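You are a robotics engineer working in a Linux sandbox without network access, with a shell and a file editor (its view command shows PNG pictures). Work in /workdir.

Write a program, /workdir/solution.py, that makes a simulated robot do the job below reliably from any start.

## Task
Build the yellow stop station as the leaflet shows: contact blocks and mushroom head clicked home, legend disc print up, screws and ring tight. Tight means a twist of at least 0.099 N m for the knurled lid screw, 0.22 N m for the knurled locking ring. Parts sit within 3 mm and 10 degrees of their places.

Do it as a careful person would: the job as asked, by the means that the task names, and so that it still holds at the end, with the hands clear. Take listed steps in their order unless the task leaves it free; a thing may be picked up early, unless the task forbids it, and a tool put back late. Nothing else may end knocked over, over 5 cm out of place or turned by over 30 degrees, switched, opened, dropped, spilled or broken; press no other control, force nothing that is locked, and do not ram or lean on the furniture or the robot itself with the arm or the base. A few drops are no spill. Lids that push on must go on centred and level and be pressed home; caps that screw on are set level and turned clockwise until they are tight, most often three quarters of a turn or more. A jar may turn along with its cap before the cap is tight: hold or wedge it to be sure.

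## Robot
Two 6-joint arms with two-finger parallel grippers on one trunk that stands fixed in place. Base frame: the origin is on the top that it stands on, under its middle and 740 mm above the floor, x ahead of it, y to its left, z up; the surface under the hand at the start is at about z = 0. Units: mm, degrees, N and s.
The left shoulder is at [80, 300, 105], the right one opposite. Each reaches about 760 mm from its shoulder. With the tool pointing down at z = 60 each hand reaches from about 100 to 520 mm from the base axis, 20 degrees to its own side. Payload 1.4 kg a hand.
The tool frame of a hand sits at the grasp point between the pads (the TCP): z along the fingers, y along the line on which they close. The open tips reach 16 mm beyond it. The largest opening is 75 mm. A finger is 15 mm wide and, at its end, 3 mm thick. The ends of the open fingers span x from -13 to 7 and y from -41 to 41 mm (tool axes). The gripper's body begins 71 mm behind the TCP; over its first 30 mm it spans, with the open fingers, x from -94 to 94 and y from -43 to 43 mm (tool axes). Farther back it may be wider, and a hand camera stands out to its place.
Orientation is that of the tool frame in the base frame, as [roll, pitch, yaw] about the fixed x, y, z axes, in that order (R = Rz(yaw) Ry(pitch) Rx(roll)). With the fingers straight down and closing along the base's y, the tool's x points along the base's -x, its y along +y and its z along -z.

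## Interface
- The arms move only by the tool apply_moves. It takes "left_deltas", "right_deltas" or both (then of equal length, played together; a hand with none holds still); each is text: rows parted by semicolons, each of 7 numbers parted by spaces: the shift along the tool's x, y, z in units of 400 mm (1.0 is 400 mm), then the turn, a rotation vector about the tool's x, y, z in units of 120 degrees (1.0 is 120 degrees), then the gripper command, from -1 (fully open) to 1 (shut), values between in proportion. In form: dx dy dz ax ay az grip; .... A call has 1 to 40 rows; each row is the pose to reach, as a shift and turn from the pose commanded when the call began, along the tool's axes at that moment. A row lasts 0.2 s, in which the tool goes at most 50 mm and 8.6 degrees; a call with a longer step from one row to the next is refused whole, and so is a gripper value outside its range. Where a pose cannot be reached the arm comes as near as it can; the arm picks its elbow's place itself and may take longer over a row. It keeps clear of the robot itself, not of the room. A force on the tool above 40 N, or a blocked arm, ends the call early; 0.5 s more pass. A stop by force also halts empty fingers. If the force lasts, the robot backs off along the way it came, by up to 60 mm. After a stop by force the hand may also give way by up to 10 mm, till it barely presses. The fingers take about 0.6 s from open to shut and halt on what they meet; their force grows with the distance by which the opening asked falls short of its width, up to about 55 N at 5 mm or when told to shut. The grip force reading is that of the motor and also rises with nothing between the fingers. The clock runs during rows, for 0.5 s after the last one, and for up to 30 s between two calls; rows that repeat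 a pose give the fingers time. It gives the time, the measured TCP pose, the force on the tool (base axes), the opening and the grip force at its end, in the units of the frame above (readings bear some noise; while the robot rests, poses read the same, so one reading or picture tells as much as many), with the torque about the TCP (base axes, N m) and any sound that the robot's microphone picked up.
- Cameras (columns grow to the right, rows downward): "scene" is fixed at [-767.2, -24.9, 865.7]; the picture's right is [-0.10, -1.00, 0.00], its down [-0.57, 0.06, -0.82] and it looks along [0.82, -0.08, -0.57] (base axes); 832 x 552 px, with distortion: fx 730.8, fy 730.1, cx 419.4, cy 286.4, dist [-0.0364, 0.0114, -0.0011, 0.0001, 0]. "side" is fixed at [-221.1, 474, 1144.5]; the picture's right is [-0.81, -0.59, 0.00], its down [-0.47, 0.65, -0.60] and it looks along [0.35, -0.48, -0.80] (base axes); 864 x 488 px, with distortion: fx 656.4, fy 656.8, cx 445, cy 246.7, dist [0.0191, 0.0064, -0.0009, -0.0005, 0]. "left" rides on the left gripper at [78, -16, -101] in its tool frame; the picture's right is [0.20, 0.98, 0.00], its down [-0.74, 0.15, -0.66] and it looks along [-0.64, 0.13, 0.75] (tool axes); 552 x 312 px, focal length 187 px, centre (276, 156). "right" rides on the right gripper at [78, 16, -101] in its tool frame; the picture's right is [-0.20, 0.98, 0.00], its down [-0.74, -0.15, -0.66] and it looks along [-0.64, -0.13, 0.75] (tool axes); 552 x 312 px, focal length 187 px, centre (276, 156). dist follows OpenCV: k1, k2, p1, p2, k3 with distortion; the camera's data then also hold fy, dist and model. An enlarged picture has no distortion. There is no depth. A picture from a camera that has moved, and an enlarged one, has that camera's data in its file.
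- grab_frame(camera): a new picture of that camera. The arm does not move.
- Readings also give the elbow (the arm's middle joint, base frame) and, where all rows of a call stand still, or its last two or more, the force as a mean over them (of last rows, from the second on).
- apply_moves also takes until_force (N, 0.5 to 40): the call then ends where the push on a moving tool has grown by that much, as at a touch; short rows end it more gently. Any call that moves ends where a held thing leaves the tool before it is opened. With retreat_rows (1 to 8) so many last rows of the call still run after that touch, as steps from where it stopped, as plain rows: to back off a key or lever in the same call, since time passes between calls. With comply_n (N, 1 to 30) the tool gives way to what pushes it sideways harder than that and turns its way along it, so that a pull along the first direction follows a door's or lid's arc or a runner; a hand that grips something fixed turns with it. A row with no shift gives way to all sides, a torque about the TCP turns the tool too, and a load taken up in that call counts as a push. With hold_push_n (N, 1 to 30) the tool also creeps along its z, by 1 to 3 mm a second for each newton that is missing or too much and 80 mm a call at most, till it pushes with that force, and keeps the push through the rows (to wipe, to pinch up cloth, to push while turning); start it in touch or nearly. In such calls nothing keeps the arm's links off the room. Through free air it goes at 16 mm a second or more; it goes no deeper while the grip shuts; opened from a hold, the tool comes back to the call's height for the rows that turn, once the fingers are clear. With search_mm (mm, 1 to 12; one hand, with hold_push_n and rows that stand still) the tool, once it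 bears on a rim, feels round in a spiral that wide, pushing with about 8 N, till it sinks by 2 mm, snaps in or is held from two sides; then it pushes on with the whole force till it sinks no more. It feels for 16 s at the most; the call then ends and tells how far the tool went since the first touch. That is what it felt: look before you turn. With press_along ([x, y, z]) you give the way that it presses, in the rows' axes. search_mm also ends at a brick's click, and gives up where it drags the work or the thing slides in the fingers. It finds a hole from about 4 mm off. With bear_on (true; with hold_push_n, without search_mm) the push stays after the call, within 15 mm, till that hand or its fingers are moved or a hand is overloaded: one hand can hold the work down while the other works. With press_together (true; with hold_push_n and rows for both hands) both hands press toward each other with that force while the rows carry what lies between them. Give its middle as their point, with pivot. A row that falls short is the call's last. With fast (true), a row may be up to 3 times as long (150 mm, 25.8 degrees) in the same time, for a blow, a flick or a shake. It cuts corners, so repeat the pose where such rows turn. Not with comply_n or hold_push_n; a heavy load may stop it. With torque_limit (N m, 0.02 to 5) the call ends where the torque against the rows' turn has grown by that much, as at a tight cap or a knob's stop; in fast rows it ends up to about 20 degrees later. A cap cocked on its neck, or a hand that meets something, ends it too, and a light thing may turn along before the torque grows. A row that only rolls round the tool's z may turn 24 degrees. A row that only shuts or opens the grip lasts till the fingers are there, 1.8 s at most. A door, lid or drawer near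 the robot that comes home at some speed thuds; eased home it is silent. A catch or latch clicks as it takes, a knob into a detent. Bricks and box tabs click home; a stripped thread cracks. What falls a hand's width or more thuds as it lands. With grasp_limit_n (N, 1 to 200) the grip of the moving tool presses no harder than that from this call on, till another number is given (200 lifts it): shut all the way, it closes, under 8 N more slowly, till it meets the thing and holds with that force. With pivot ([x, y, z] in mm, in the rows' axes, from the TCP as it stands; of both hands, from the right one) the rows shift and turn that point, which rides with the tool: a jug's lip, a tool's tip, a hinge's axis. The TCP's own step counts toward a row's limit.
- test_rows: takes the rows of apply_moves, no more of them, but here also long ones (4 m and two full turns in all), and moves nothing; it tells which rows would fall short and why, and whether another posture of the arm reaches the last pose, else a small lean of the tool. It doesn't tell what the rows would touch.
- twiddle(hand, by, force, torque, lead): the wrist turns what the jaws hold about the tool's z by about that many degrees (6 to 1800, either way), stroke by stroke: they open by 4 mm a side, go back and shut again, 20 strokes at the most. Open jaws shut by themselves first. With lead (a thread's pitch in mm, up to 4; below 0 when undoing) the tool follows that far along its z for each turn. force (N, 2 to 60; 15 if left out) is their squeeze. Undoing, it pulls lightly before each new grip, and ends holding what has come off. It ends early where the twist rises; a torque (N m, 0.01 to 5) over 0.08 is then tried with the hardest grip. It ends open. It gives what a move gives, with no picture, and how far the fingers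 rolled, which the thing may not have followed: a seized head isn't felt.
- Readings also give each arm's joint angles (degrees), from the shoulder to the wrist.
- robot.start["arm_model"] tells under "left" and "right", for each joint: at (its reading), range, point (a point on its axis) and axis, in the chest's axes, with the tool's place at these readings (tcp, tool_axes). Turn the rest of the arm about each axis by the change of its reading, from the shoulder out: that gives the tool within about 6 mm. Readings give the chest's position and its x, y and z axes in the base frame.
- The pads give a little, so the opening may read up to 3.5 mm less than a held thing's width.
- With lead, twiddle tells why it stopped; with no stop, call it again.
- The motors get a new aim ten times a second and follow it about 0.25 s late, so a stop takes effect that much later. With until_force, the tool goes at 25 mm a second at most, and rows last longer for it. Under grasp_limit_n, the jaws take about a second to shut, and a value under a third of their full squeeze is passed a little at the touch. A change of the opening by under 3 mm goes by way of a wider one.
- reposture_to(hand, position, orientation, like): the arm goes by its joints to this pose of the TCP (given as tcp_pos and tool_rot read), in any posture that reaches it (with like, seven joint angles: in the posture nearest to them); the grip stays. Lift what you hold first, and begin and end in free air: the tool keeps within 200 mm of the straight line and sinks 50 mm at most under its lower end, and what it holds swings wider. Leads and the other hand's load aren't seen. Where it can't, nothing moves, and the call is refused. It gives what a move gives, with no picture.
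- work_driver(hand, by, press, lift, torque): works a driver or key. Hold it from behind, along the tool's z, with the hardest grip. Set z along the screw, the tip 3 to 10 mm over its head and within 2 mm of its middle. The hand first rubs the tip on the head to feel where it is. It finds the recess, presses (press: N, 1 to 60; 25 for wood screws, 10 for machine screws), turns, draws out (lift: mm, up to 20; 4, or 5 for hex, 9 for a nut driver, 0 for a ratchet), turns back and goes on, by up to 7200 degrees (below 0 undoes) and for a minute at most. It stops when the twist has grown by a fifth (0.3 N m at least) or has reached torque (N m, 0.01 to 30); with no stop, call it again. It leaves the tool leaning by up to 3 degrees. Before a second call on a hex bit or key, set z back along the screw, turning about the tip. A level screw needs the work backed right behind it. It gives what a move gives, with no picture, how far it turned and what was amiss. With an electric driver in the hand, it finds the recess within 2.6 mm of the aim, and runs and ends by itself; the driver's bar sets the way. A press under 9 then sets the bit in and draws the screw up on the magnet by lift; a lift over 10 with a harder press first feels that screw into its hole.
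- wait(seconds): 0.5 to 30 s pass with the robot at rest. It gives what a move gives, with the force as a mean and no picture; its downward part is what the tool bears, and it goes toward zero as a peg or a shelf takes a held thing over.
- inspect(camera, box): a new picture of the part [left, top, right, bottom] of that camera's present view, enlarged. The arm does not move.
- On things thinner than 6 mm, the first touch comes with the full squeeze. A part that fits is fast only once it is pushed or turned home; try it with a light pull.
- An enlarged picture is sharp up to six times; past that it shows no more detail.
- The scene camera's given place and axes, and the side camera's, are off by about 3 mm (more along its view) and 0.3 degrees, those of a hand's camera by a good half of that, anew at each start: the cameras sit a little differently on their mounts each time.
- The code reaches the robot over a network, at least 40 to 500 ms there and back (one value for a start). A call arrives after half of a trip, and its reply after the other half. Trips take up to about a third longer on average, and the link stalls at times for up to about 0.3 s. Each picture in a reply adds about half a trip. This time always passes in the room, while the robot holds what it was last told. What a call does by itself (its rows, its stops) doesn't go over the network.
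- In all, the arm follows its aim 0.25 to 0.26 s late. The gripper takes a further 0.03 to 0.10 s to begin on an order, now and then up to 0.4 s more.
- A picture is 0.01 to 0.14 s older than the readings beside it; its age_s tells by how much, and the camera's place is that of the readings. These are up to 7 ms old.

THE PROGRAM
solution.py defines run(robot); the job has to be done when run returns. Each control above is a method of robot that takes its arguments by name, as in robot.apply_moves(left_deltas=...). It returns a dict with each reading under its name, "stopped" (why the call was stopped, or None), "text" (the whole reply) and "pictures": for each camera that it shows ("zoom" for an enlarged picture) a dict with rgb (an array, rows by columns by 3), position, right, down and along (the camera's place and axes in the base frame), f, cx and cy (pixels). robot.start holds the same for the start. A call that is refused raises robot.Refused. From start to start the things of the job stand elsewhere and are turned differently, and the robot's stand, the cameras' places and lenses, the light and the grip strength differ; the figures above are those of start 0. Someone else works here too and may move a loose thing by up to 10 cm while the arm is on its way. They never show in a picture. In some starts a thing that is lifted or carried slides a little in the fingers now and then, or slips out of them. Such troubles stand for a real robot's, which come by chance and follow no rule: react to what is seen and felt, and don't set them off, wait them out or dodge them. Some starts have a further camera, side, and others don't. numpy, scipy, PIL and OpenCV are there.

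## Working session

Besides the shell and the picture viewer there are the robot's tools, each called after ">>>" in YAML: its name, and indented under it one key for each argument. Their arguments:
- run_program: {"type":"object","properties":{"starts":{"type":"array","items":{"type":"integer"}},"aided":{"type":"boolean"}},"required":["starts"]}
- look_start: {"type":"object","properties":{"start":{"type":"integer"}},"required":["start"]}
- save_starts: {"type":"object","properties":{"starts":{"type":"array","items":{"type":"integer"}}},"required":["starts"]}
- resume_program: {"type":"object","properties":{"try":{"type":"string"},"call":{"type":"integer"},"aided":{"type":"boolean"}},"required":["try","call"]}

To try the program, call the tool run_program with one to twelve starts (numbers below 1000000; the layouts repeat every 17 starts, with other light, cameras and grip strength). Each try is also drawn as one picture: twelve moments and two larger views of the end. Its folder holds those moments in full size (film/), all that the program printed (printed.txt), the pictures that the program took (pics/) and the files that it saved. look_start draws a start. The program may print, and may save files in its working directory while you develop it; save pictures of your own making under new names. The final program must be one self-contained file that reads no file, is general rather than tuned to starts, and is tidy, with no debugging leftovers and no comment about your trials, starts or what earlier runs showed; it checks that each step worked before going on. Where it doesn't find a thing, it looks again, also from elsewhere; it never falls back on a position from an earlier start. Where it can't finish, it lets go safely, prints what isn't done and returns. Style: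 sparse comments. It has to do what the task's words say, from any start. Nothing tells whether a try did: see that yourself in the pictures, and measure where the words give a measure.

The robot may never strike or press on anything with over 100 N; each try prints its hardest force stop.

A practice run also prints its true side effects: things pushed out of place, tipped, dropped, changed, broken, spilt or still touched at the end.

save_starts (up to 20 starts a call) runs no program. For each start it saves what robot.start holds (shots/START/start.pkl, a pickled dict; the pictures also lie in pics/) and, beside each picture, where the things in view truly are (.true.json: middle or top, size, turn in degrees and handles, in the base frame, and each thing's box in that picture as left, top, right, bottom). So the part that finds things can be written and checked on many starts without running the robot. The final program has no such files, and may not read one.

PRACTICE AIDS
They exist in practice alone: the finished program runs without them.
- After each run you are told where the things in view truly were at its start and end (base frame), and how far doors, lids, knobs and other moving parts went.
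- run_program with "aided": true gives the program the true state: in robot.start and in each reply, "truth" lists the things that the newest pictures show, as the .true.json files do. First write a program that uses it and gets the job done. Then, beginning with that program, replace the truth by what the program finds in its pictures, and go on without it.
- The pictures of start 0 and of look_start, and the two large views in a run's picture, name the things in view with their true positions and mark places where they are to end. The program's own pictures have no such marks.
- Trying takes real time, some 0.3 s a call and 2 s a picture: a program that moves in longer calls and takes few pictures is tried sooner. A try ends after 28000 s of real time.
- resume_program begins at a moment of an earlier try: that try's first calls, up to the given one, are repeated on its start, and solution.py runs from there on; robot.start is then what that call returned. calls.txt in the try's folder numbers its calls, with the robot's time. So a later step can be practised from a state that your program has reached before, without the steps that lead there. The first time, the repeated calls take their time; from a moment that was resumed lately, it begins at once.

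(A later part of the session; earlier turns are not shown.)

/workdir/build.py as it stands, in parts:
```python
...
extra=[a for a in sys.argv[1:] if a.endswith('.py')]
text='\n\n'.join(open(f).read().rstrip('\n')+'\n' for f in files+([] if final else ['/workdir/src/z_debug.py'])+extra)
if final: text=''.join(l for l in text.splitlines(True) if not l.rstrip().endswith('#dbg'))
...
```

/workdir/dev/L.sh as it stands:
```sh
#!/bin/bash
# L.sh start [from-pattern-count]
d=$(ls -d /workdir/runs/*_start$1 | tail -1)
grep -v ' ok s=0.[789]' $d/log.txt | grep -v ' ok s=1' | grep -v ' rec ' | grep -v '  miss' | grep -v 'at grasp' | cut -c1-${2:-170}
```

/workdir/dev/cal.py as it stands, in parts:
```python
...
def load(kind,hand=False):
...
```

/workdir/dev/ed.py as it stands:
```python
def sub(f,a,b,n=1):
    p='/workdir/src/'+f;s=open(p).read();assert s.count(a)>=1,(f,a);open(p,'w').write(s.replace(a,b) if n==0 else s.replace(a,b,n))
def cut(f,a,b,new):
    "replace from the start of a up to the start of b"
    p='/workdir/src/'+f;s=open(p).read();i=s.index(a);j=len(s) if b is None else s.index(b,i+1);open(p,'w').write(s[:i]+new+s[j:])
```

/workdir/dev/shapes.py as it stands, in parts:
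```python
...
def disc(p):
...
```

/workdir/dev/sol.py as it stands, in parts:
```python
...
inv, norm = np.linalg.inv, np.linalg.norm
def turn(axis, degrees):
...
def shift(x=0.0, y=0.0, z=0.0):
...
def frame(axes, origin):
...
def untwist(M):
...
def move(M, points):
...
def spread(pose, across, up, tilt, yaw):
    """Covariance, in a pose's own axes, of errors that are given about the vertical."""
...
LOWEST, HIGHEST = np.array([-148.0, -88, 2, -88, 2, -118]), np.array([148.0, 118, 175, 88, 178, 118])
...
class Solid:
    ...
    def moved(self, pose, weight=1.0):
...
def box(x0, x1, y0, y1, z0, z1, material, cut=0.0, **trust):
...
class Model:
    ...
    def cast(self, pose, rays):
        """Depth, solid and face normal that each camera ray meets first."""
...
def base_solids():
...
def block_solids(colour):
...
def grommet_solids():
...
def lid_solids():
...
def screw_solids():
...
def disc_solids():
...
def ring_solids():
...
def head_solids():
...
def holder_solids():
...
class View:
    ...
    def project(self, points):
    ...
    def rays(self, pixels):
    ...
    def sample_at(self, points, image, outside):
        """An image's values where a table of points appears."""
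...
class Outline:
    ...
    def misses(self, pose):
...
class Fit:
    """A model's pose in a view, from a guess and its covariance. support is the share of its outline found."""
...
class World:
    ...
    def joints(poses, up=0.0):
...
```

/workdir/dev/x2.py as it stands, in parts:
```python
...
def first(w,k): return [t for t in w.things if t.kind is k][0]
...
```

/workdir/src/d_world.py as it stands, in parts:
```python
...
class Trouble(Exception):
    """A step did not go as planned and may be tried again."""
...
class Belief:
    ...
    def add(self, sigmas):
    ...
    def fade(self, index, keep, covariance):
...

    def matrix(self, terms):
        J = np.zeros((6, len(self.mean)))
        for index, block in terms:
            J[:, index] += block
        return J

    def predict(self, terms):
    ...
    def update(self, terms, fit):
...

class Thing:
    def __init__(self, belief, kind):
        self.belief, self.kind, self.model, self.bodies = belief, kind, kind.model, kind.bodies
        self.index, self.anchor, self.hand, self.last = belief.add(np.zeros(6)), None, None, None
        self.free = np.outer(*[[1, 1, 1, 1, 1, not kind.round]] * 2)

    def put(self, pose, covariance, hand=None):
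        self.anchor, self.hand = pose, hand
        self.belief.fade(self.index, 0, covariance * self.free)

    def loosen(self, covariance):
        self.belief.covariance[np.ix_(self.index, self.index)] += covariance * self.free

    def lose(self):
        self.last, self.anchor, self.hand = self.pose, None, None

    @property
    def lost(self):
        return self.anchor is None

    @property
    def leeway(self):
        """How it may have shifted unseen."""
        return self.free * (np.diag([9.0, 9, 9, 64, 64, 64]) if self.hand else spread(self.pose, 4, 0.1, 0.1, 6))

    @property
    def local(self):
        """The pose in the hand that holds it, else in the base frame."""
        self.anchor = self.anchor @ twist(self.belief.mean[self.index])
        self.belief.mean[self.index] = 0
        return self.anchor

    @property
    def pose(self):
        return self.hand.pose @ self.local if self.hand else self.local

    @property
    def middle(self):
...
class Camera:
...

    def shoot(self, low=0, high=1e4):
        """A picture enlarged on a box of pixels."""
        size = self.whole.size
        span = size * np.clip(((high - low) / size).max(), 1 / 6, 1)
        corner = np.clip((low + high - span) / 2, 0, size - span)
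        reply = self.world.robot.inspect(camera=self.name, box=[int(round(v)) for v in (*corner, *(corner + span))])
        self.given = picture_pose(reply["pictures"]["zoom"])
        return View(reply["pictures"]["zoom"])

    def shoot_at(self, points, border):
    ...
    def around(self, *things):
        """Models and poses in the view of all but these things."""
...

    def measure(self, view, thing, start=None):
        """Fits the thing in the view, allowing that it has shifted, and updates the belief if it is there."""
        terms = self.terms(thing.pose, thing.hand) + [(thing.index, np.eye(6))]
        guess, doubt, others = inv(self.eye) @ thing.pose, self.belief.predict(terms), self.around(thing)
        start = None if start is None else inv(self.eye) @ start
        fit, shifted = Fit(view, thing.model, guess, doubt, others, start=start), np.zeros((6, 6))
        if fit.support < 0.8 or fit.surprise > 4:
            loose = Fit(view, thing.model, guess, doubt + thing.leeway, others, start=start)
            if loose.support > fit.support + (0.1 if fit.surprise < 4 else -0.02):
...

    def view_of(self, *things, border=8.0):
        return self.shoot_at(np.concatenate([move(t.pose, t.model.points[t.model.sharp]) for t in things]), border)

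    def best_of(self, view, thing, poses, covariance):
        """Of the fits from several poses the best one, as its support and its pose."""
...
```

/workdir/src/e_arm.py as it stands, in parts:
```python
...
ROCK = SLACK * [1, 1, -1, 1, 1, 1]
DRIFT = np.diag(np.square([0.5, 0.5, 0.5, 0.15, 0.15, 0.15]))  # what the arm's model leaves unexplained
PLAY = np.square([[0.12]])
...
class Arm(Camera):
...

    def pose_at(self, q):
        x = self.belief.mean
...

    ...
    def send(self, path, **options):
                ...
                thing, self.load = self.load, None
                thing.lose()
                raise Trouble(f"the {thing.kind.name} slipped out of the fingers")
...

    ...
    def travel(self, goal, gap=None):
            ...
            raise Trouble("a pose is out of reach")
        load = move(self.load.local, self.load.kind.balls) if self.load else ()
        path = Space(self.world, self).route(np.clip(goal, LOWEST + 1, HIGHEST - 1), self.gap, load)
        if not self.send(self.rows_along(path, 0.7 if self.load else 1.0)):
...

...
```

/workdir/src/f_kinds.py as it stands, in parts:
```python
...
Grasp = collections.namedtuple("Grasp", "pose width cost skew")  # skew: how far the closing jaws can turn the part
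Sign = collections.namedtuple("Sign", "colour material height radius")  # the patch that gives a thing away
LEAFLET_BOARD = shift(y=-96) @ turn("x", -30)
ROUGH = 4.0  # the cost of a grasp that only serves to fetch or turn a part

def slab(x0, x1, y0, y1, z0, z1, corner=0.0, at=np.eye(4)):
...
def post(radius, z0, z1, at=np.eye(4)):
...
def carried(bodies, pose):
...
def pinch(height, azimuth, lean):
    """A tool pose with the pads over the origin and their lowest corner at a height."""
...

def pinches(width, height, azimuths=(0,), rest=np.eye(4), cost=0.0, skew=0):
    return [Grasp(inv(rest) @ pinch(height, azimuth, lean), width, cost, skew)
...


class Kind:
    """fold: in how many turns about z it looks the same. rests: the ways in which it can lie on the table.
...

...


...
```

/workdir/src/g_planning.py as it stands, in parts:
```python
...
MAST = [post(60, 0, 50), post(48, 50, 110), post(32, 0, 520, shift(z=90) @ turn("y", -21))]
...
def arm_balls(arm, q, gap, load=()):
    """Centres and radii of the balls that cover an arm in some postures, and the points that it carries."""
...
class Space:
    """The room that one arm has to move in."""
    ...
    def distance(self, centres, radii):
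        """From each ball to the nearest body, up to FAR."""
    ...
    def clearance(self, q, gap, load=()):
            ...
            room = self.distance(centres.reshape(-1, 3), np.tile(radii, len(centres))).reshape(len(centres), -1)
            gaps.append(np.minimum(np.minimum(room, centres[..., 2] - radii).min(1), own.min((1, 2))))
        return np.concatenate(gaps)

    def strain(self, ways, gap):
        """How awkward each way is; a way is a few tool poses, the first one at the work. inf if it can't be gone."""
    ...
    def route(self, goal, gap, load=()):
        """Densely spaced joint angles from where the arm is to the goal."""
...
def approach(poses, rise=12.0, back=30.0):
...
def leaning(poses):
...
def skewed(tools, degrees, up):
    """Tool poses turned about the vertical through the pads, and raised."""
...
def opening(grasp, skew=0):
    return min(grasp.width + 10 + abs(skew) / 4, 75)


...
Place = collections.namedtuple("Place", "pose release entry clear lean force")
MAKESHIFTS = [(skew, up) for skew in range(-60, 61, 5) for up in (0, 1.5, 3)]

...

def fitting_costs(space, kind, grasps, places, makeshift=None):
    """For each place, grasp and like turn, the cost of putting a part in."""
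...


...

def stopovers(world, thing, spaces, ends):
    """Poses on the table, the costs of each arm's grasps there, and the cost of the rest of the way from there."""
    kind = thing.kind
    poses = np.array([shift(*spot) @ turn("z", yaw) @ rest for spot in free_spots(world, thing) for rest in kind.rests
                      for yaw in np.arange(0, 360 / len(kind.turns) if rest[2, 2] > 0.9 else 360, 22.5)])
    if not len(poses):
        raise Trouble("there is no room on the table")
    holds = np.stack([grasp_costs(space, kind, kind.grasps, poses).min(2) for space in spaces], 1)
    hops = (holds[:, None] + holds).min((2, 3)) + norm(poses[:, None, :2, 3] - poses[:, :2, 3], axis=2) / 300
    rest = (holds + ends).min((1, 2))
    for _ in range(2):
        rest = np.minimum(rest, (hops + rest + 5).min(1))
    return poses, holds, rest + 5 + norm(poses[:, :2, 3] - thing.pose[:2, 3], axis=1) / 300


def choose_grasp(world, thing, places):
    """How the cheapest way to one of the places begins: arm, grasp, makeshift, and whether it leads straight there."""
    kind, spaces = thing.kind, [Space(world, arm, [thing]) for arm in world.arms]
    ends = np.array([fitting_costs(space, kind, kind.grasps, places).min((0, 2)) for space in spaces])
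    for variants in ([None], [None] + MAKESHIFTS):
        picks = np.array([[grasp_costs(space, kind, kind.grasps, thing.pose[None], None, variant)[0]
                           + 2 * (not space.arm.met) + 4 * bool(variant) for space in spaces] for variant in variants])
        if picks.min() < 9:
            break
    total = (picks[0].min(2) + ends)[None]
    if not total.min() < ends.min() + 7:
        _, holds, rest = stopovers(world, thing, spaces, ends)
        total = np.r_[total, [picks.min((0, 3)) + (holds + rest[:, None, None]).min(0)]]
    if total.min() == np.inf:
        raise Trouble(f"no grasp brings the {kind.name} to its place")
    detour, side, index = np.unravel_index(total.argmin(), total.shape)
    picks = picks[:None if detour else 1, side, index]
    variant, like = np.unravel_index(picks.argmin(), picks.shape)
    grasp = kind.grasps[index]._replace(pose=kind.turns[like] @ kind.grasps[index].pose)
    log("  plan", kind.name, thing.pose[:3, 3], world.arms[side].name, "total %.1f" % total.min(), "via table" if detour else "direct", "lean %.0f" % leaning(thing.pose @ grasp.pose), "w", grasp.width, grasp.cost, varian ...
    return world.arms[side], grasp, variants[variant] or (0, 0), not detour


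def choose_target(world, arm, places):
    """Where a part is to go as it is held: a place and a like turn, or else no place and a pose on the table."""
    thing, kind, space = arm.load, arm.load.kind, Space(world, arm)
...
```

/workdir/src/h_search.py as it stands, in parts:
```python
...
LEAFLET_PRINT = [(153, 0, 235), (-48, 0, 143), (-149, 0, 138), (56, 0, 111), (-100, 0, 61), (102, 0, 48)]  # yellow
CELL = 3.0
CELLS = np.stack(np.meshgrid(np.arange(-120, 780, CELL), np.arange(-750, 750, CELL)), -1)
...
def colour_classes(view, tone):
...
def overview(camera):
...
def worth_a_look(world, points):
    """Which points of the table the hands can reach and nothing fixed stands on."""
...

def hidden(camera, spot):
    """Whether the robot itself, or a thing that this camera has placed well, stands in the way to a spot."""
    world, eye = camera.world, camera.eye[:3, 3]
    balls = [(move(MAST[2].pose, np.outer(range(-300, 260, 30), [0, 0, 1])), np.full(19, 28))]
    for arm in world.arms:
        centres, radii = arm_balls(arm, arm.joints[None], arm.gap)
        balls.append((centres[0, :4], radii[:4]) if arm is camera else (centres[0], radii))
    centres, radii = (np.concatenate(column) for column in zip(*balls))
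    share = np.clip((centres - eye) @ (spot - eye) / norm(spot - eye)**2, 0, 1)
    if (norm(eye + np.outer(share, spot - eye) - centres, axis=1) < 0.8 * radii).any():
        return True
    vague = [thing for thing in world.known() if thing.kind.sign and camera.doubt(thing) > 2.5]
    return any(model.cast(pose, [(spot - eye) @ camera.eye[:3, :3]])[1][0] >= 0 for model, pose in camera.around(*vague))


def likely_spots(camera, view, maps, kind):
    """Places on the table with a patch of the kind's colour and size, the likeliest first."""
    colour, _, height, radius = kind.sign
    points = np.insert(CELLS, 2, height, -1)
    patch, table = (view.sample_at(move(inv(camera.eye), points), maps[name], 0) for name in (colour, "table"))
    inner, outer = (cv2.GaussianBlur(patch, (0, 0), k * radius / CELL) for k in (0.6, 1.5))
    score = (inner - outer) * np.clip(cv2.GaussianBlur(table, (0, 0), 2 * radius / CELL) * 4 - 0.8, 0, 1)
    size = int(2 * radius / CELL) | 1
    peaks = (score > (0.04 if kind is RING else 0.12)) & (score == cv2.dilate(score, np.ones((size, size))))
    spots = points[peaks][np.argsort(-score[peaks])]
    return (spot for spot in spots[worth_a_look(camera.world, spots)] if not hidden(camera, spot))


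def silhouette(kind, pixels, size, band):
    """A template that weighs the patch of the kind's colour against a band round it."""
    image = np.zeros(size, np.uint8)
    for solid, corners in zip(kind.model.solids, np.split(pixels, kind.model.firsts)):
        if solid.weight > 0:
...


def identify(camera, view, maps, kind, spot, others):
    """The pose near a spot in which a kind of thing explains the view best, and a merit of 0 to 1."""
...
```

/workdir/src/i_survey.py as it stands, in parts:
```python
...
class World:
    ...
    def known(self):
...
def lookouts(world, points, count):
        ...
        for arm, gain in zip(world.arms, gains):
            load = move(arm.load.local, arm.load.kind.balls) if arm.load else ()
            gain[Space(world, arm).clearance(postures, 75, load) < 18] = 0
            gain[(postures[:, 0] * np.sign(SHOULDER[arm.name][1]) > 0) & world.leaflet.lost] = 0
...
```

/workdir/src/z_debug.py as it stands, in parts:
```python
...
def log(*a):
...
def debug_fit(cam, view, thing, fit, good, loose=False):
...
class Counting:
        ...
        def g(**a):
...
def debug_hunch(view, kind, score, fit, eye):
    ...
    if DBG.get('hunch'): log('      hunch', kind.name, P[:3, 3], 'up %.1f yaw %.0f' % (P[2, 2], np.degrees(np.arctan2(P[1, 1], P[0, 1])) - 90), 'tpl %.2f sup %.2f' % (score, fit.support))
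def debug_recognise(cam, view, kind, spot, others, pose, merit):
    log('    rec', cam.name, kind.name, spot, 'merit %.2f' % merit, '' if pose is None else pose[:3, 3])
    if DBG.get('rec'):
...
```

```bash
cd /workdir && . dev/env.sh && cp -r src /tmp/src_024 && mkdir -p old && cp -r src old/src_024
python3 - <<'E'
from ed import *
# ---- d_world
sub('d_world.py','''    def matrix(self, terms):''','''    def widen(self, index, covariance):
        self.covariance[np.ix_(index, index)] += covariance

    def matrix(self, terms):''')
cut('d_world.py','class Thing:','    @property\n    def local','''class Thing:
    """fallen: it may lie any way up. askew: it doesn't rest squarely on the table."""

    def __init__(self, belief, kind):
        self.belief, self.kind, self.model, self.bodies = belief, kind, kind.model, kind.bodies
        self.index, self.anchor, self.hand, self.last = belief.add(np.zeros(6)), None, None, None
        self.free = np.outer(*[[1, 1, 1, 1, 1, not kind.round]] * 2)
        self.fallen = self.askew = False

    def put(self, pose, covariance, hand=None, askew=False):
        self.anchor, self.hand, self.askew = pose, hand, askew
        self.belief.fade(self.index, 0, covariance * self.free)

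    def loosen(self, covariance):
        self.belief.widen(self.index, covariance * self.free)

    def lose(self, fallen=False):
        self.last, self.anchor, self.hand = self.pose, None, None
        self.fallen |= fallen

    @property
    def lost(self):
        return self.anchor is None

    @property
    def leeway(self):
        """How it may have shifted unseen."""
        return self.free * (spread(self.pose, 3, 3, 8, 8) if self.hand or self.askew else spread(self.pose, 4, 0.1, 0.1, 6))

''')
cut('d_world.py','    def measure(','    def view_of','''    def behind(self, point, *things):
        """Where the ray through a point first meets the table or a thing other than these, and the material there."""
        eye = self.eye
        ray = move(inv(eye), [point])
        hits = [(eye[2, 3] / (eye[2, 3] - point[2]), "table")]
        for model, pose in self.around(*things):
            depth, solid, _ = model.cast(pose, ray)
            hits.append((depth[0], model.solids[solid[0]].material))
        depth, material = min(hits)
        return move(eye, depth * ray)[0], material

    def loosen(self):
        """Allows for a larger error in where the camera is."""

    def measure(self, view, thing, start=None):
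        """Fits the thing in the view, allowing that it has shifted, and updates the belief if it is there."""
        terms, strict = self.terms(thing.pose, thing.hand) + [(thing.index, np.eye(6))], self.belief.covariance.copy()
        guess, others = inv(self.eye) @ thing.pose, self.around(thing)
        start = None if start is None else inv(self.eye) @ start
        fit = first = Fit(view, thing.model, guess, self.belief.predict(terms), others, start)
        if fit.support < 0.8 or fit.surprise > 4:
            thing.loosen(thing.leeway)
            if not thing.hand:
                self.loosen()
            loose = Fit(view, thing.model, guess, self.belief.predict(terms), others, start)
            if loose.support > fit.support + (0.07 if fit.surprise < 4 else -0.02):
                fit = loose
        good = fit.support > thing.kind.least and fit.surprise < 6
        debug_fit(self, view, thing, fit, good, fit is not first)  #dbg
        if fit is first or not good:
            self.belief.covariance = strict
        if good:
            self.belief.update(terms, fit)
        return good

''')
cut('d_world.py','    def best_of(',None,'''    def best_of(self, view, thing, poses, covariance, handicaps=0.0):
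        """Of the fits from several poses the best one, as its support and its pose."""
        others = self.around(thing)
        fits = [Fit(view, thing.model, seen, covariance, others, seen) for seen in inv(self.eye) @ np.array(poses)]
        log("    best_of", thing.kind.name, np.array([fit.support for fit in fits]))  #dbg
        fit = fits[np.argmax(np.array([fit.support for fit in fits]) - handicaps)]
        debug_fit(self, view, thing, fit, True)  #dbg
        return fit.support, self.eye @ fit.pose
''')
# ---- e_arm
sub('e_arm.py','np.diag(np.square([0.5, 0.5, 0.5, 0.15, 0.15, 0.15]))','np.diag(np.square([0.7, 0.7, 0.7, 0.18, 0.18, 0.18]))')
sub('e_arm.py','''    def shoot(self, low=0, high=1e4):''','''    def loosen(self):
        self.belief.widen(self.drift, 10 * DRIFT)

    def shoot(self, low=0, high=1e4):''')
sub('e_arm.py','thing.lose()','thing.lose(fallen=True)')
sub('e_arm.py','''    def pose_at(self, q):''','''    @property
    def cargo(self):
        """Points all over the held part, in the tool frame."""
        return move(self.load.local, self.load.kind.balls) if self.load else ()

    def pose_at(self, q):''')
sub('e_arm.py','''        load = move(self.load.local, self.load.kind.balls) if self.load else ()
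        path = Space(self.world, self).route(np.clip(goal, LOWEST + 1, HIGHEST - 1), self.gap, load)''','''        path = Space(self.world, self).route(np.clip(goal, LOWEST + 1, HIGHEST - 1), self.gap, self.cargo)''')
sub('i_survey.py','''            load = move(arm.load.local, arm.load.kind.balls) if arm.load else ()
            gain[Space(world, arm).clearance(postures, 75, load) < 18] = 0''','''            gain[Space(world, arm).clearance(postures, 75, arm.cargo) < 18] = 0''')
# ---- f_kinds
cut('f_kinds.py','class Kind:',None,'''def tipped(axis, degrees, centre, height):
    """A part turned about a point of its own axis, which then stands at a height over the origin."""
    return shift(z=height) @ turn(axis, degrees) @ shift(z=-centre)


class Kind:
    """fold: in how many turns about z it looks the same. rests: the ways in which it can lie, the usual one first.
    least: the share of its outline that a picture has to show."""

    def __init__(self, name, solids, bodies, sign=None, fold=1, grasps=(), rests=(np.eye(4),), least=0.58):
        self.name, self.model, self.bodies, self.grasps, self.rests = name, Model(solids), bodies, grasps, rests
        self.sign, self.least = sign, least
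        self.turns, self.round = turn("z", np.arange(fold) * 360 / fold), fold > 2
        balls = []
        for pose, half, corner, _ in bodies if grasps else []:
            grid = np.array(list(itertools.product(*(np.linspace(-h, h, 2 + int(h / 8)) for h in half))))
            grid[:, :2] *= np.minimum(1, (corner or 1e3) / (norm(grid[:, :2], axis=1, keepdims=True) + 1e-9))
            balls += list(move(pose, grid))
        self.balls = np.array(balls)

    def bottom(self, pose):
        return move(pose, self.model.points)[..., 2].min(-1)

    def yaws(self, rest, step):
        return turn("z", np.arange(0, 360 / len(self.turns) if abs(rest[2, 2]) > 0.99 else 360, step))

    def tumbles(self, floor):
        """Poses at all slants with the lowest point at a height."""
        poses = [turn("y", slant) @ turn("z", roll) for slant in np.arange(0, 181, 22.5)
                 for roll in range(0, 180 if slant % 180 and not self.round else 1, 30)]
        return [shift(z=floor - self.bottom(pose)) @ pose for pose in poses]


def block_kind(colour):
    flat, edgewise = tipped("y", 90, 20, 5.8), tipped("x", 90, 20, 16.8)
    grasps = pinches(33.6, 28) + pinches(33.6, 31, cost=0.4) + rough(11.6, 24, (90,))
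    grasps += rough(33.6, 0.5, (0, 180), flat) + rough(11.6, 11, (90, 270), edgewise)
    return Kind(colour + " block", block_solids(colour), [slab(-6, 6, -17, 17, 0, 40), slab(-3, 3, -4, 4, 40, 43.5)],
                Sign(colour, colour, 22, 14), 2, grasps, (np.eye(4), flat, edgewise))


def grommet_kind():
    flat, edgewise, inverted = tipped("y", 90, 9.6, 7.55), tipped("x", 90, 9.6, 10.5), tipped("y", 180, 9.6, 9.2)
    grasps = pinches(21, 10, skew=15) + rough(15, 4, (90,)) + rough(21, 1, (0, 180), flat)
    grasps += rough(15, 4, (90, 270), edgewise) + rough(21, 3, (0,), inverted) + rough(15, 3, (90,), inverted)
    return Kind("grommet", grommet_solids(), [slab(-7.5, 7.5, -10.5, 10.5, 0, 19)], Sign("drab", "rubber", 10, 9), 2,
                grasps, (np.eye(4), flat, edgewise, inverted))


def screw_kind():
    flat, inverted = tipped("y", 90, 6.8, 7.7), tipped("y", 180, 6.8, 6.85)
    grasps = pinches(15.4, 1, (0, 180), flat, skew=25) + rough(15.4, 1, (0,), inverted)
    grasps += pinches(3.4, 0, (0, 180), shift(28) @ flat, ROUGH + 2, 65)
    return Kind("screw", screw_solids(), [post(7.7, 0, 13.7), post(1.7, -33.6, 0)], Sign("yellow", "brass", 8, 8), 24,
                grasps, (flat, inverted))


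def ring_kind():
    rim = tipped("y", 90, 5, 15.65)
    grasps = pinches(31.3, 0.5) + rough(31.3, 9, (0, 180), rim) + rough(10, 20, (90, 270), rim)
    return Kind("ring", ring_solids(), [post(15.7, 0, 10)], Sign("grey", "steel", 10, 15), 24, grasps, (np.eye(4), rim), 0.45)


def head_kind():
    rim, inverted = tipped("y", 90, 14.5, 19.1), tipped("y", 180, 14.5, 7)
    grasps = pinches(38.2, 8) + rough(38.2, 12, (0, 180), rim) + rough(38.2, 0.5, (0,), inverted)
    return Kind("mushroom head", head_solids(), [post(11.2, 0, 10.2), post(19.1, 10.2, 21.5)], Sign("red", "red", 17, 17),
                24, grasps, (np.eye(4), rim, inverted))


def base_kind():
    half = [slab(-37, 37, 33.2, 36, 10, 42), slab(34.2, 37, -36, 36, 10, 42)]
    half += [post(5.3, 10, 47.5, shift(28, y)) for y in (27, -27)]
    return Kind("base", base_solids(), [slab(-70, 70, -60, 60, 0, 10)] + half + carried(half, turn("z", 180)),
                Sign("dark", "black", 30, 36), 2, least=0.5)


def leaflet_kind():
    bodies = [slab(-213, 213, -3, back, -100, up, at=LEAFLET_BOARD) for back, up in ((8, 306), (85, 250), (170, 175))]
    return Kind("leaflet", [box(-210, 210, 0, 3, 0, 303, "white").moved(LEAFLET_BOARD)], bodies)


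RED_BLOCK, GREEN_BLOCK, GROMMET, SCREW = block_kind("red"), block_kind("green"), grommet_kind(), screw_kind()
RING, HEAD, BASE, LEAFLET = ring_kind(), head_kind(), base_kind(), leaflet_kind()
LID = Kind("lid", lid_solids(), [slab(-37, 37, -36, 36, 0, 34), post(10.3, 34, 48.3), post(5, 48.3, 59.5)],
           Sign("yellow", "yellow", 25, 36), 2, pinches(20.6, 36.5, range(0, 180, 15)))
DISC = Kind("legend disc", disc_solids(), [post(28.3, 0, 2)], Sign("yellow", "lemon", 31, 25), 24,
            pinches(56.6, -3.5) + pinches(56.6, -0.5, cost=2, leans=(0, 12)), (shift(z=30), np.eye(4)))
HOLDER = Kind("holder", holder_solids(), [slab(-80, 80, -20, 20, 0, 18), post(16, 18, 35, shift(45))], least=0.45)
''')
cut('f_kinds.py','def pinches(','def tipped(','''def pinches(width, height, azimuths=(0,), rest=np.eye(4), cost=0.0, skew=0, leans=LEANS):
    return [Grasp(inv(rest) @ pinch(height, azimuth, lean), width, cost, skew) for azimuth in azimuths for lean in leans]


def rough(width, height, azimuths, rest=np.eye(4)):
    return pinches(width, height, azimuths, rest, ROUGH, 15, (-40,) + LEANS)


''')
sub('f_kinds.py','ROUGH = 4.0','LEANS = (-35, -25, -12, 0, 12, 22, 32, 40, 46, 50)\nROUGH = 4.0')
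# ---- g_planning
sub('g_planning.py','''            gaps.append(np.minimum(np.minimum(room, centres[..., 2] - radii).min(1), own.min((1, 2))))''','''            height = centres[..., 2] - radii + 2.5 * (radii < 2.1)  # the fingertips may touch the table
            gaps.append(np.minimum(np.minimum(room, height).min(1), own.min((1, 2))))''')
sub('g_planning.py','return min(grasp.width + 10 + abs(skew) / 4, 75)','return min(grasp.width + 10 + 19 * np.tan(np.radians(abs(skew))), 75)')
cut('g_planning.py','MAKESHIFTS =','def fitting_costs','''# Ways to bend a grasp that doesn't fit as it is: degrees to turn it about the vertical and mm to raise it.
MAKESHIFTS = [(s * skew, 0) for skew in (8, 15, 25, 35, 45, 55, 65) for s in (1, -1)]
MAKESHIFTS += [(skew, up) for skew in (0, 15, -15) for up in (2, 4, 6)] + [(0, 0)]
LET_FALL = 5  # from how high a part may be let go over the table


def grasp_costs(space, kind, grasps, poses, place=None, makeshift=None):
    """For each pose of a part, each grasp and each of the part's like turns, the cost of holding it so."""
    skew, up = makeshift or (0, 0)
    tools = poses[:, None, None] @ kind.turns @ np.array([g.pose for g in grasps])[:, None]
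    cost = 16 * abs(tools[..., 2, 1]) + [[g.cost / 2 + abs(skew) / 10 + up * (1 + 9 / g.width) if g.skew >= abs(skew)
                                          else np.inf] for g in grasps]
    gaps = np.zeros(cost.shape) + [[g.width + 5 if place else opening(g, skew)] for g in grasps]
    usable = (abs(tools[..., 2, 1]) < (0.55 if makeshift else 0.1)) & (tools[..., 2, 2] < -0.5) & (cost < np.inf)
    if place:
        usable &= [[g.cost < ROUGH] for g in grasps]
        cost += np.polyval([0.6, 1, 0], np.square((leaning(tools) - place.lean) / 20))
        ways = approach(shift(z=place.release) @ tools[usable], place.clear - place.release, 0)
    else:
        cost += np.square((leaning(tools) - 10) / 50)
        ways = approach(skewed(tools[usable], skew, up))
    cost[usable] += np.max([space.strain(ways, gaps[usable] - less) for less in ((0, 6) if place else (0,))], 0)
    return np.where(usable, cost, np.inf)


''')
cut('g_planning.py','def stopovers(',None,'''def stopovers(world, thing, spaces, ends):
    """Poses on the table, the costs for each arm and grasp of putting a part there, and of the rest of the way."""
    kind = thing.kind
    rests = [rest for rest in kind.rests if kind.bottom(rest) < 1][:None if thing.fallen else 1]
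    poses = np.array([shift(*spot) @ yaw @ rest for spot in free_spots(world, thing, 4 if len(rests) > 1 else 6)
                      for rest in rests for yaw in kind.yaws(rest, 22.5)])
    if not len(poses):
        raise Trouble("there is no room on the table")
    picks, falls = (np.stack([grasp_costs(space, kind, kind.grasps, shift(z=up) @ poses).min(2) for space in spaces], 1)
                    for up in (0, LET_FALL))
    puts = np.minimum(picks, falls + 2)
    hops = np.array([(pick + puts).min((1, 2)) for pick in picks])
    hops += norm(poses[:, None, :2, 3] - poses[:, :2, 3], axis=2) / 300
    rest = (picks + ends).min((1, 2))
    for _ in range(3):
        rest = np.minimum(rest, (hops + rest + 5).min(1))
    return poses, puts, rest + 5 + norm(poses[:, :2, 3] - thing.pose[:2, 3], axis=1) / 300


def choose_grasp(world, thing, places):
    """How the cheapest way to one of the places begins: arm, grasp, makeshift, and whether it leads straight there."""
    kind, spaces = thing.kind, [Space(world, arm, [thing]) for arm in world.arms]
    ends = np.array([fitting_costs(space, kind, kind.grasps, places).min((0, 2)) for space in spaces])
    for variants in ([None], [None] + MAKESHIFTS):
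        picks = np.array([[grasp_costs(space, kind, kind.grasps, thing.pose[None], None, variant)[0]
                           + 2 * (not space.arm.met) + 4 * bool(variant) for space in spaces] for variant in variants])
        picks += world.whims(picks.shape[:3])[..., None]
        if picks.min() < 9:
            break
    total = (picks[0].min(2) + ends)[None]
    if picks.min() < np.inf and not total.min() < ends.min() + 7:
        _, puts, rest = stopovers(world, thing, spaces, ends)
        total = np.r_[total, [picks.min((0, 3)) + (puts + np.minimum(rest, 99)[:, None, None]).min(0)]]
    if total.min() == np.inf:
        raise Trouble(f"no grasp brings the {kind.name} to its place")
    detour, side, index = np.unravel_index(total.argmin(), total.shape)
    picks = picks[:None if detour else 1, side, index]
    variant, like = np.unravel_index(picks.argmin(), picks.shape)
    grasp = kind.grasps[index]._replace(pose=kind.turns[like] @ kind.grasps[index].pose)
    log("  plan", kind.name, thing.pose[:3, 3], world.arms[side].name, "total %.1f" % total.min(), "via table" if detour else "direct", "lean %.0f" % leaning(thing.pose @ grasp.pose), "w", grasp.width, grasp.cost, variants[variant], "tilt %.2f" % (thing.pose @ grasp.pose)[2, 1], "up", thing.pose[2, :3], "askew" * thing.askew)  #dbg
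    return world.arms[side], grasp, variants[variant] or (0, 0), not detour


def choose_place(world, arm, places):
    """The place that the held part is best put in, and in which of its like turns."""
    held = [Grasp(inv(arm.load.local), arm.gap, 0, 0)]
    costs = fitting_costs(Space(world, arm), arm.load.kind, held, places, (0, 0))[:, 0]
    index, like = np.unravel_index((costs + world.whims(costs.shape) / 2).argmin(), costs.shape)
    log("  target", index, "%.1f" % costs.min())  #dbg
    return (places[index], arm.load.kind.turns[like]) if costs.min() < 22 else (None, None)


def choose_stopover(world, arm, places):
    """A pose on the table for the held part. If it is held so that no rest can be reached, any low pose."""
    thing, kind, space = arm.load, arm.load.kind, Space(world, arm)
    spaces, held = [Space(world, either, [thing]) for either in world.arms], [Grasp(inv(thing.local), arm.gap, 0, 0)]
    ends = np.array([fitting_costs(either, kind, kind.grasps, places).min((0, 2)) for either in spaces])
    poses, _, rest = stopovers(world, thing, spaces, ends)
    anyhow = np.array([shift(*spot) @ pinch(2, azimuth, 12) @ thing.local
                       for spot in free_spots(world, thing) for azimuth in (-45, 0, 45)])
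    anyhow = shift(z=np.maximum(2 - kind.bottom(anyhow), 0)) @ anyhow
    poses = np.concatenate([poses, shift(z=LET_FALL) @ poses, anyhow])
    rest = np.r_[np.minimum(rest, 99), np.minimum(rest, 99) + 2, np.full(len(anyhow), 90)]
    costs = grasp_costs(space, kind, held, poses, None, (0, 0))[:, 0] + rest[:, None]
    index, like = np.unravel_index(costs.argmin(), costs.shape)
    log("  target table", poses[index][:3, 3], "up", poses[index][2, :3], "%.1f" % costs.min(), "rest %.1f" % rest[index])  #dbg
    if costs.min() == np.inf:
        raise Trouble(f"the {kind.name} can't be set down as it is held")
    return poses[index] @ kind.turns[like]
''')
# ---- h_search
cut('h_search.py','def hidden(','def silhouette(','''def hidden(camera, spot):
    """Whether the robot itself stands in the way to a spot."""
    eye = camera.eye[:3, 3]
    balls = [(move(MAST[2].pose, np.outer(range(-300, 260, 30), [0, 0, 1])), np.full(19, 28))]
    for arm in camera.world.arms:
        centres, radii = arm_balls(arm, arm.joints[None], arm.gap)
        balls.append((centres[0, :4], radii[:4]) if arm is camera else (centres[0], radii))
    centres, radii = (np.concatenate(column) for column in zip(*balls))
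    share = np.clip((centres - eye) @ (spot - eye) / norm(spot - eye)**2, 0, 1)
    return (norm(eye + np.outer(share, spot - eye) - centres, axis=1) < 0.8 * radii).any()


def likely_spots(camera, view, maps, kind, fallen):
    """Places with a patch of the kind's colour and size that no known thing accounts for, the likeliest first."""
    world, (colour, material, height, radius) = camera.world, kind.sign
    points = np.insert(CELLS, 2, height, -1)
    patch, table = (view.sample_at(move(inv(camera.eye), points), maps[name], 0) for name in (colour, "table"))
    inner, outer = (cv2.GaussianBlur(patch, (0, 0), k * radius / CELL) for k in (0.6, 1.5))
    floor = 0.6 * (norm(points - world.station.middle, axis=2) < 120) if fallen and not world.station.lost else 0
    score = (inner - outer) * np.clip(cv2.GaussianBlur(table, (0, 0), 2 * radius / CELL) * 4 - 0.8, floor, 1)
    size = int(2 * radius / CELL) | 1
    peaks = (score > (0.04 if kind is RING else 0.12)) & (score == cv2.dilate(score, np.ones((size, size))))
    spots = points[peaks][np.argsort(-score[peaks])]
    vague = [thing for thing in world.known() if thing.kind.sign and camera.doubt(thing) > 2.5]
    for spot in spots[worth_a_look(world, spots)]:
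        ground = camera.behind(spot, *vague)[1]
        apart = HUES.get(ground) != HUES.get(material) or ground == "steel"
        if (ground == "table" or fallen and apart and ground != "finger") and not hidden(camera, spot):
            yield spot


''')
sub('h_search.py','CELL = 3.0','HUES = dict(red="red", green="green", yellow="yellow", brass="yellow", lemon="yellow")\nCELL = 3.0')
cut('h_search.py','def identify(',None,'''def hunches(camera, view, maps, kind, spot, rests):
    """Poses near a spot in which the kind's silhouette covers its colour well, each with its score and rest."""
    (colour, _, _, radius), eye, seen = kind.sign, camera.eye, inv(camera.eye)
    scale = view.focal / move(seen, [spot])[0, 2]
    shrink = min(1.0, (0.7 if radius > 20 else 1.4) / scale)
    reach, half = (int(scale * shrink * mm) for mm in (20 + 0.5 * radius, 1.5 * (kind.model.size + 5)))
    centre = view.project(move(seen, [spot]))[0]
    image = cv2.warpAffine(cv2.GaussianBlur(maps[colour], (0, 0), 0.4 / shrink),
                           np.c_[shrink * np.eye(2), half + reach - shrink * centre], (2 * (half + reach),) * 2)

    def aimed(pose, pixel):
        middle, way = move(pose, [kind.model.middle])[0], eye[:3, :3] @ view.rays([pixel])[0]
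        return shift(*eye[:3, 3] + way * (middle[2] - eye[2, 3]) / way[2] - middle) @ pose

    for rest in rests:
        found = []
        for pose in kind.yaws(rest, 15) @ rest:
            pixels = (view.project(move(seen @ aimed(pose, centre), kind.model.points)) - centre) * shrink + half
            template = silhouette(kind, np.clip(pixels, -999, 999), (2 * half, 2 * half), max(2, int(4 * scale * shrink)))
            _, score, _, corner = cv2.minMaxLoc(cv2.matchTemplate(image, template, cv2.TM_CCORR))
            found.append((score, aimed(pose, centre + (np.array(corner) - reach) / shrink), rest))
        scores = np.array([score for score, _, _ in found])
        peaks = (scores >= np.roll(scores, 1)) & (scores >= np.roll(scores, -1)) & (scores > 0.2)
        yield from (found[k] for k in np.flatnonzero(peaks))


def identify(camera, view, maps, kind, spot, others, fallen=False):
    """How a kind of thing near a spot explains the view best: a merit up to 1, its pose, and its rest if it has one."""
    def judge(score, pose, rest, doubt, handicap):
        guess, doubt = inv(camera.eye) @ pose, doubt + camera.belief.predict(camera.terms(pose))
        fit = Fit(view, kind.model, guess, doubt, others, guess)
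        fit = fit if rest is not None else Fit(view, kind.model, fit.pose, doubt, others, fit.pose)
        debug_hunch(view, kind, score, fit, camera.eye)  #dbg
        cover = min(score / (0.8 if kind.sign.material in HUES else 0.5), 1)
        seen = fit.support > 0.55 and fit.length > 2.2 * kind.model.size
        return seen * ((2 * fit.support + cover) / 3 - handicap), camera.eye @ fit.pose, rest

    def best(rests, count):
        return sorted(hunches(camera, view, maps, kind, spot, rests), key=lambda hunch: -hunch[0])[:count]

    verdicts = [(0, None, None)]
    for number, rest in enumerate(kind.rests[:None if fallen else 1]):
        verdicts += [judge(score, pose, rest, spread(pose, 3, 1.5, 0.5, 8), 0.02 * (number > 0))
                     for score, pose, _ in best([rest], 4)]
    if fallen and max(merit for merit, _, _ in verdicts) < 0.88:
        floor = max(camera.behind(spot, *(t for t in camera.world.things if t.kind is kind))[0][2], 0)
        verdicts += [judge(score, pose, None, spread(pose, 4, 8, 12, 12), 0.1)
                     for score, pose, _ in best(kind.tumbles(floor if floor < 100 else 0), 12)]
    return max(verdicts, key=lambda verdict: verdict[0])


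def levelled(kind, pose, rest):
    """The nearest pose in which a kind of thing lies in that rest."""
    pose = max(pose @ kind.turns, key=lambda M: M[2, :3] @ rest[2, :3]) @ inv(rest)
    return shift(*pose[:2, 3]) @ turn("z", np.degrees(np.arctan2(pose[1, 0], pose[0, 0]))) @ rest


def nearest_like(kind, pose, reference):
    return max(pose @ kind.turns, key=lambda M: np.trace(inv(M) @ reference))


def recognise(camera, kind, spot):
    """Takes a close picture of a spot. If a thing of that kind is there, it is measured and returned."""
    world, view = camera.world, camera.shoot_at([spot], 25 + kind.model.size)
    things = [t for t in world.things if t.kind is kind and not t.hand]
    near = [t for t in things if not t.lost and norm((t.middle - spot)[:2]) < 3 * camera.doubt(t) + 25]
    lost = sorted((t for t in things if t.lost), key=lambda t: not t.fallen)
    maps, others = colour_classes(view, camera.tone), camera.around(*near)
    merit, pose, rest = identify(camera, view, maps, kind, spot, others, any(t.fallen for t in near or lost))
    debug_recognise(camera, view, kind, spot, others, pose, merit, rest)  #dbg
    rivals = [other for other in (HEAD, RED_BLOCK) if other is not kind and kind.sign.colour == "red"]
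    if merit < 0.7 or any(identify(camera, view, maps, other, spot, others)[0] > merit for other in rivals):
        return None
    middle = move(pose, [kind.model.middle])[0]
    near = [t for t in near if norm((t.middle - middle)[:2]) < 3 * camera.doubt(t) + 20]
    thing = min(near, key=lambda t: norm(t.middle - middle), default=lost[0] if lost else None)
    if thing is None or Space(world, world.arms[0], [thing]).distance(middle[None], np.zeros(1))[0] < 0:
        return None
    guess = pose if rest is None else levelled(kind, pose, rest)
    if not thing.lost:
        guess = nearest_like(kind, guess, thing.pose)
        error = untwist(inv(guess) @ thing.pose)
        alike = norm(error[3:]) < 25 and (rest is None) == thing.askew and abs(guess[2, 3] - thing.pose[2, 3]) < 15
        if alike and camera.measure(view, thing, nearest_like(kind, pose, guess)):
            return thing
        thing.lose()
    guess = guess if thing.last is None else nearest_like(kind, guess, thing.last)
    thing.put(guess, spread(guess, 40, *((20, 15) if rest is None else (0.2, 0.1)), 20), askew=rest is None)
    if camera.measure(view, thing, nearest_like(kind, pose, guess)):
        return thing
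    thing.anchor = None
    return None


def scan(camera, misses=None):
    """Forgets the things that the camera shows to be gone, and looks for those that are missing.
    misses gathers where a kind was sought in vain, so that further scans get on to other spots."""
    world, (view, maps), misses = camera.world, overview(camera), [] if misses is None else misses
    for thing in world.known():
        if thing.kind.sign and thing.kind is not RING and not thing.hand:
            points = thing.middle + (3 * camera.doubt(thing) + 6) * (np.indices((7, 7, 7)).reshape(3, 1, -1).T / 3 - 1)
            if view.sample_at(move(inv(camera.eye), points), maps["table"], 0).min() > 0.9:
                log("  GONE", thing.kind.name, thing.middle, camera.name)  #dbg
                thing.lose()
    for kind in dict.fromkeys(thing.kind for thing in world.things if thing.kind.sign):
        things, tries = [t for t in world.things if t.kind is kind and not t.hand], 3
        spots = likely_spots(camera, view, maps, kind, any(t.lost and t.fallen for t in things))
        while tries and any(t.lost or camera.doubt(t) > 2.5 for t in things):
            spot = next(spots, None)
            if spot is None:
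                break
            eyes = [eye for other, place, eye in misses if other is kind and norm(place - spot) < 15]
            if len(eyes) < 3 and all(norm(eye - camera.eye[:3, 3]) > 40 for eye in eyes):
                if recognise(camera, kind, spot) is None:
                    misses.append((kind, spot, camera.eye[:3, 3]))
                    tries -= 1
''')
sub('z_debug.py','def debug_recognise(cam, view, kind, spot, others, pose, merit):','def debug_recognise(cam, view, kind, spot, others, pose, merit, rest):')
sub('z_debug.py',"'' if pose is None else pose[:3, 3])","*([] if pose is None else [pose[:3, 3], 'up', pose[2, :3], 'ASKEW' * (rest is None)]))")
E
```

```text
(no output)
```

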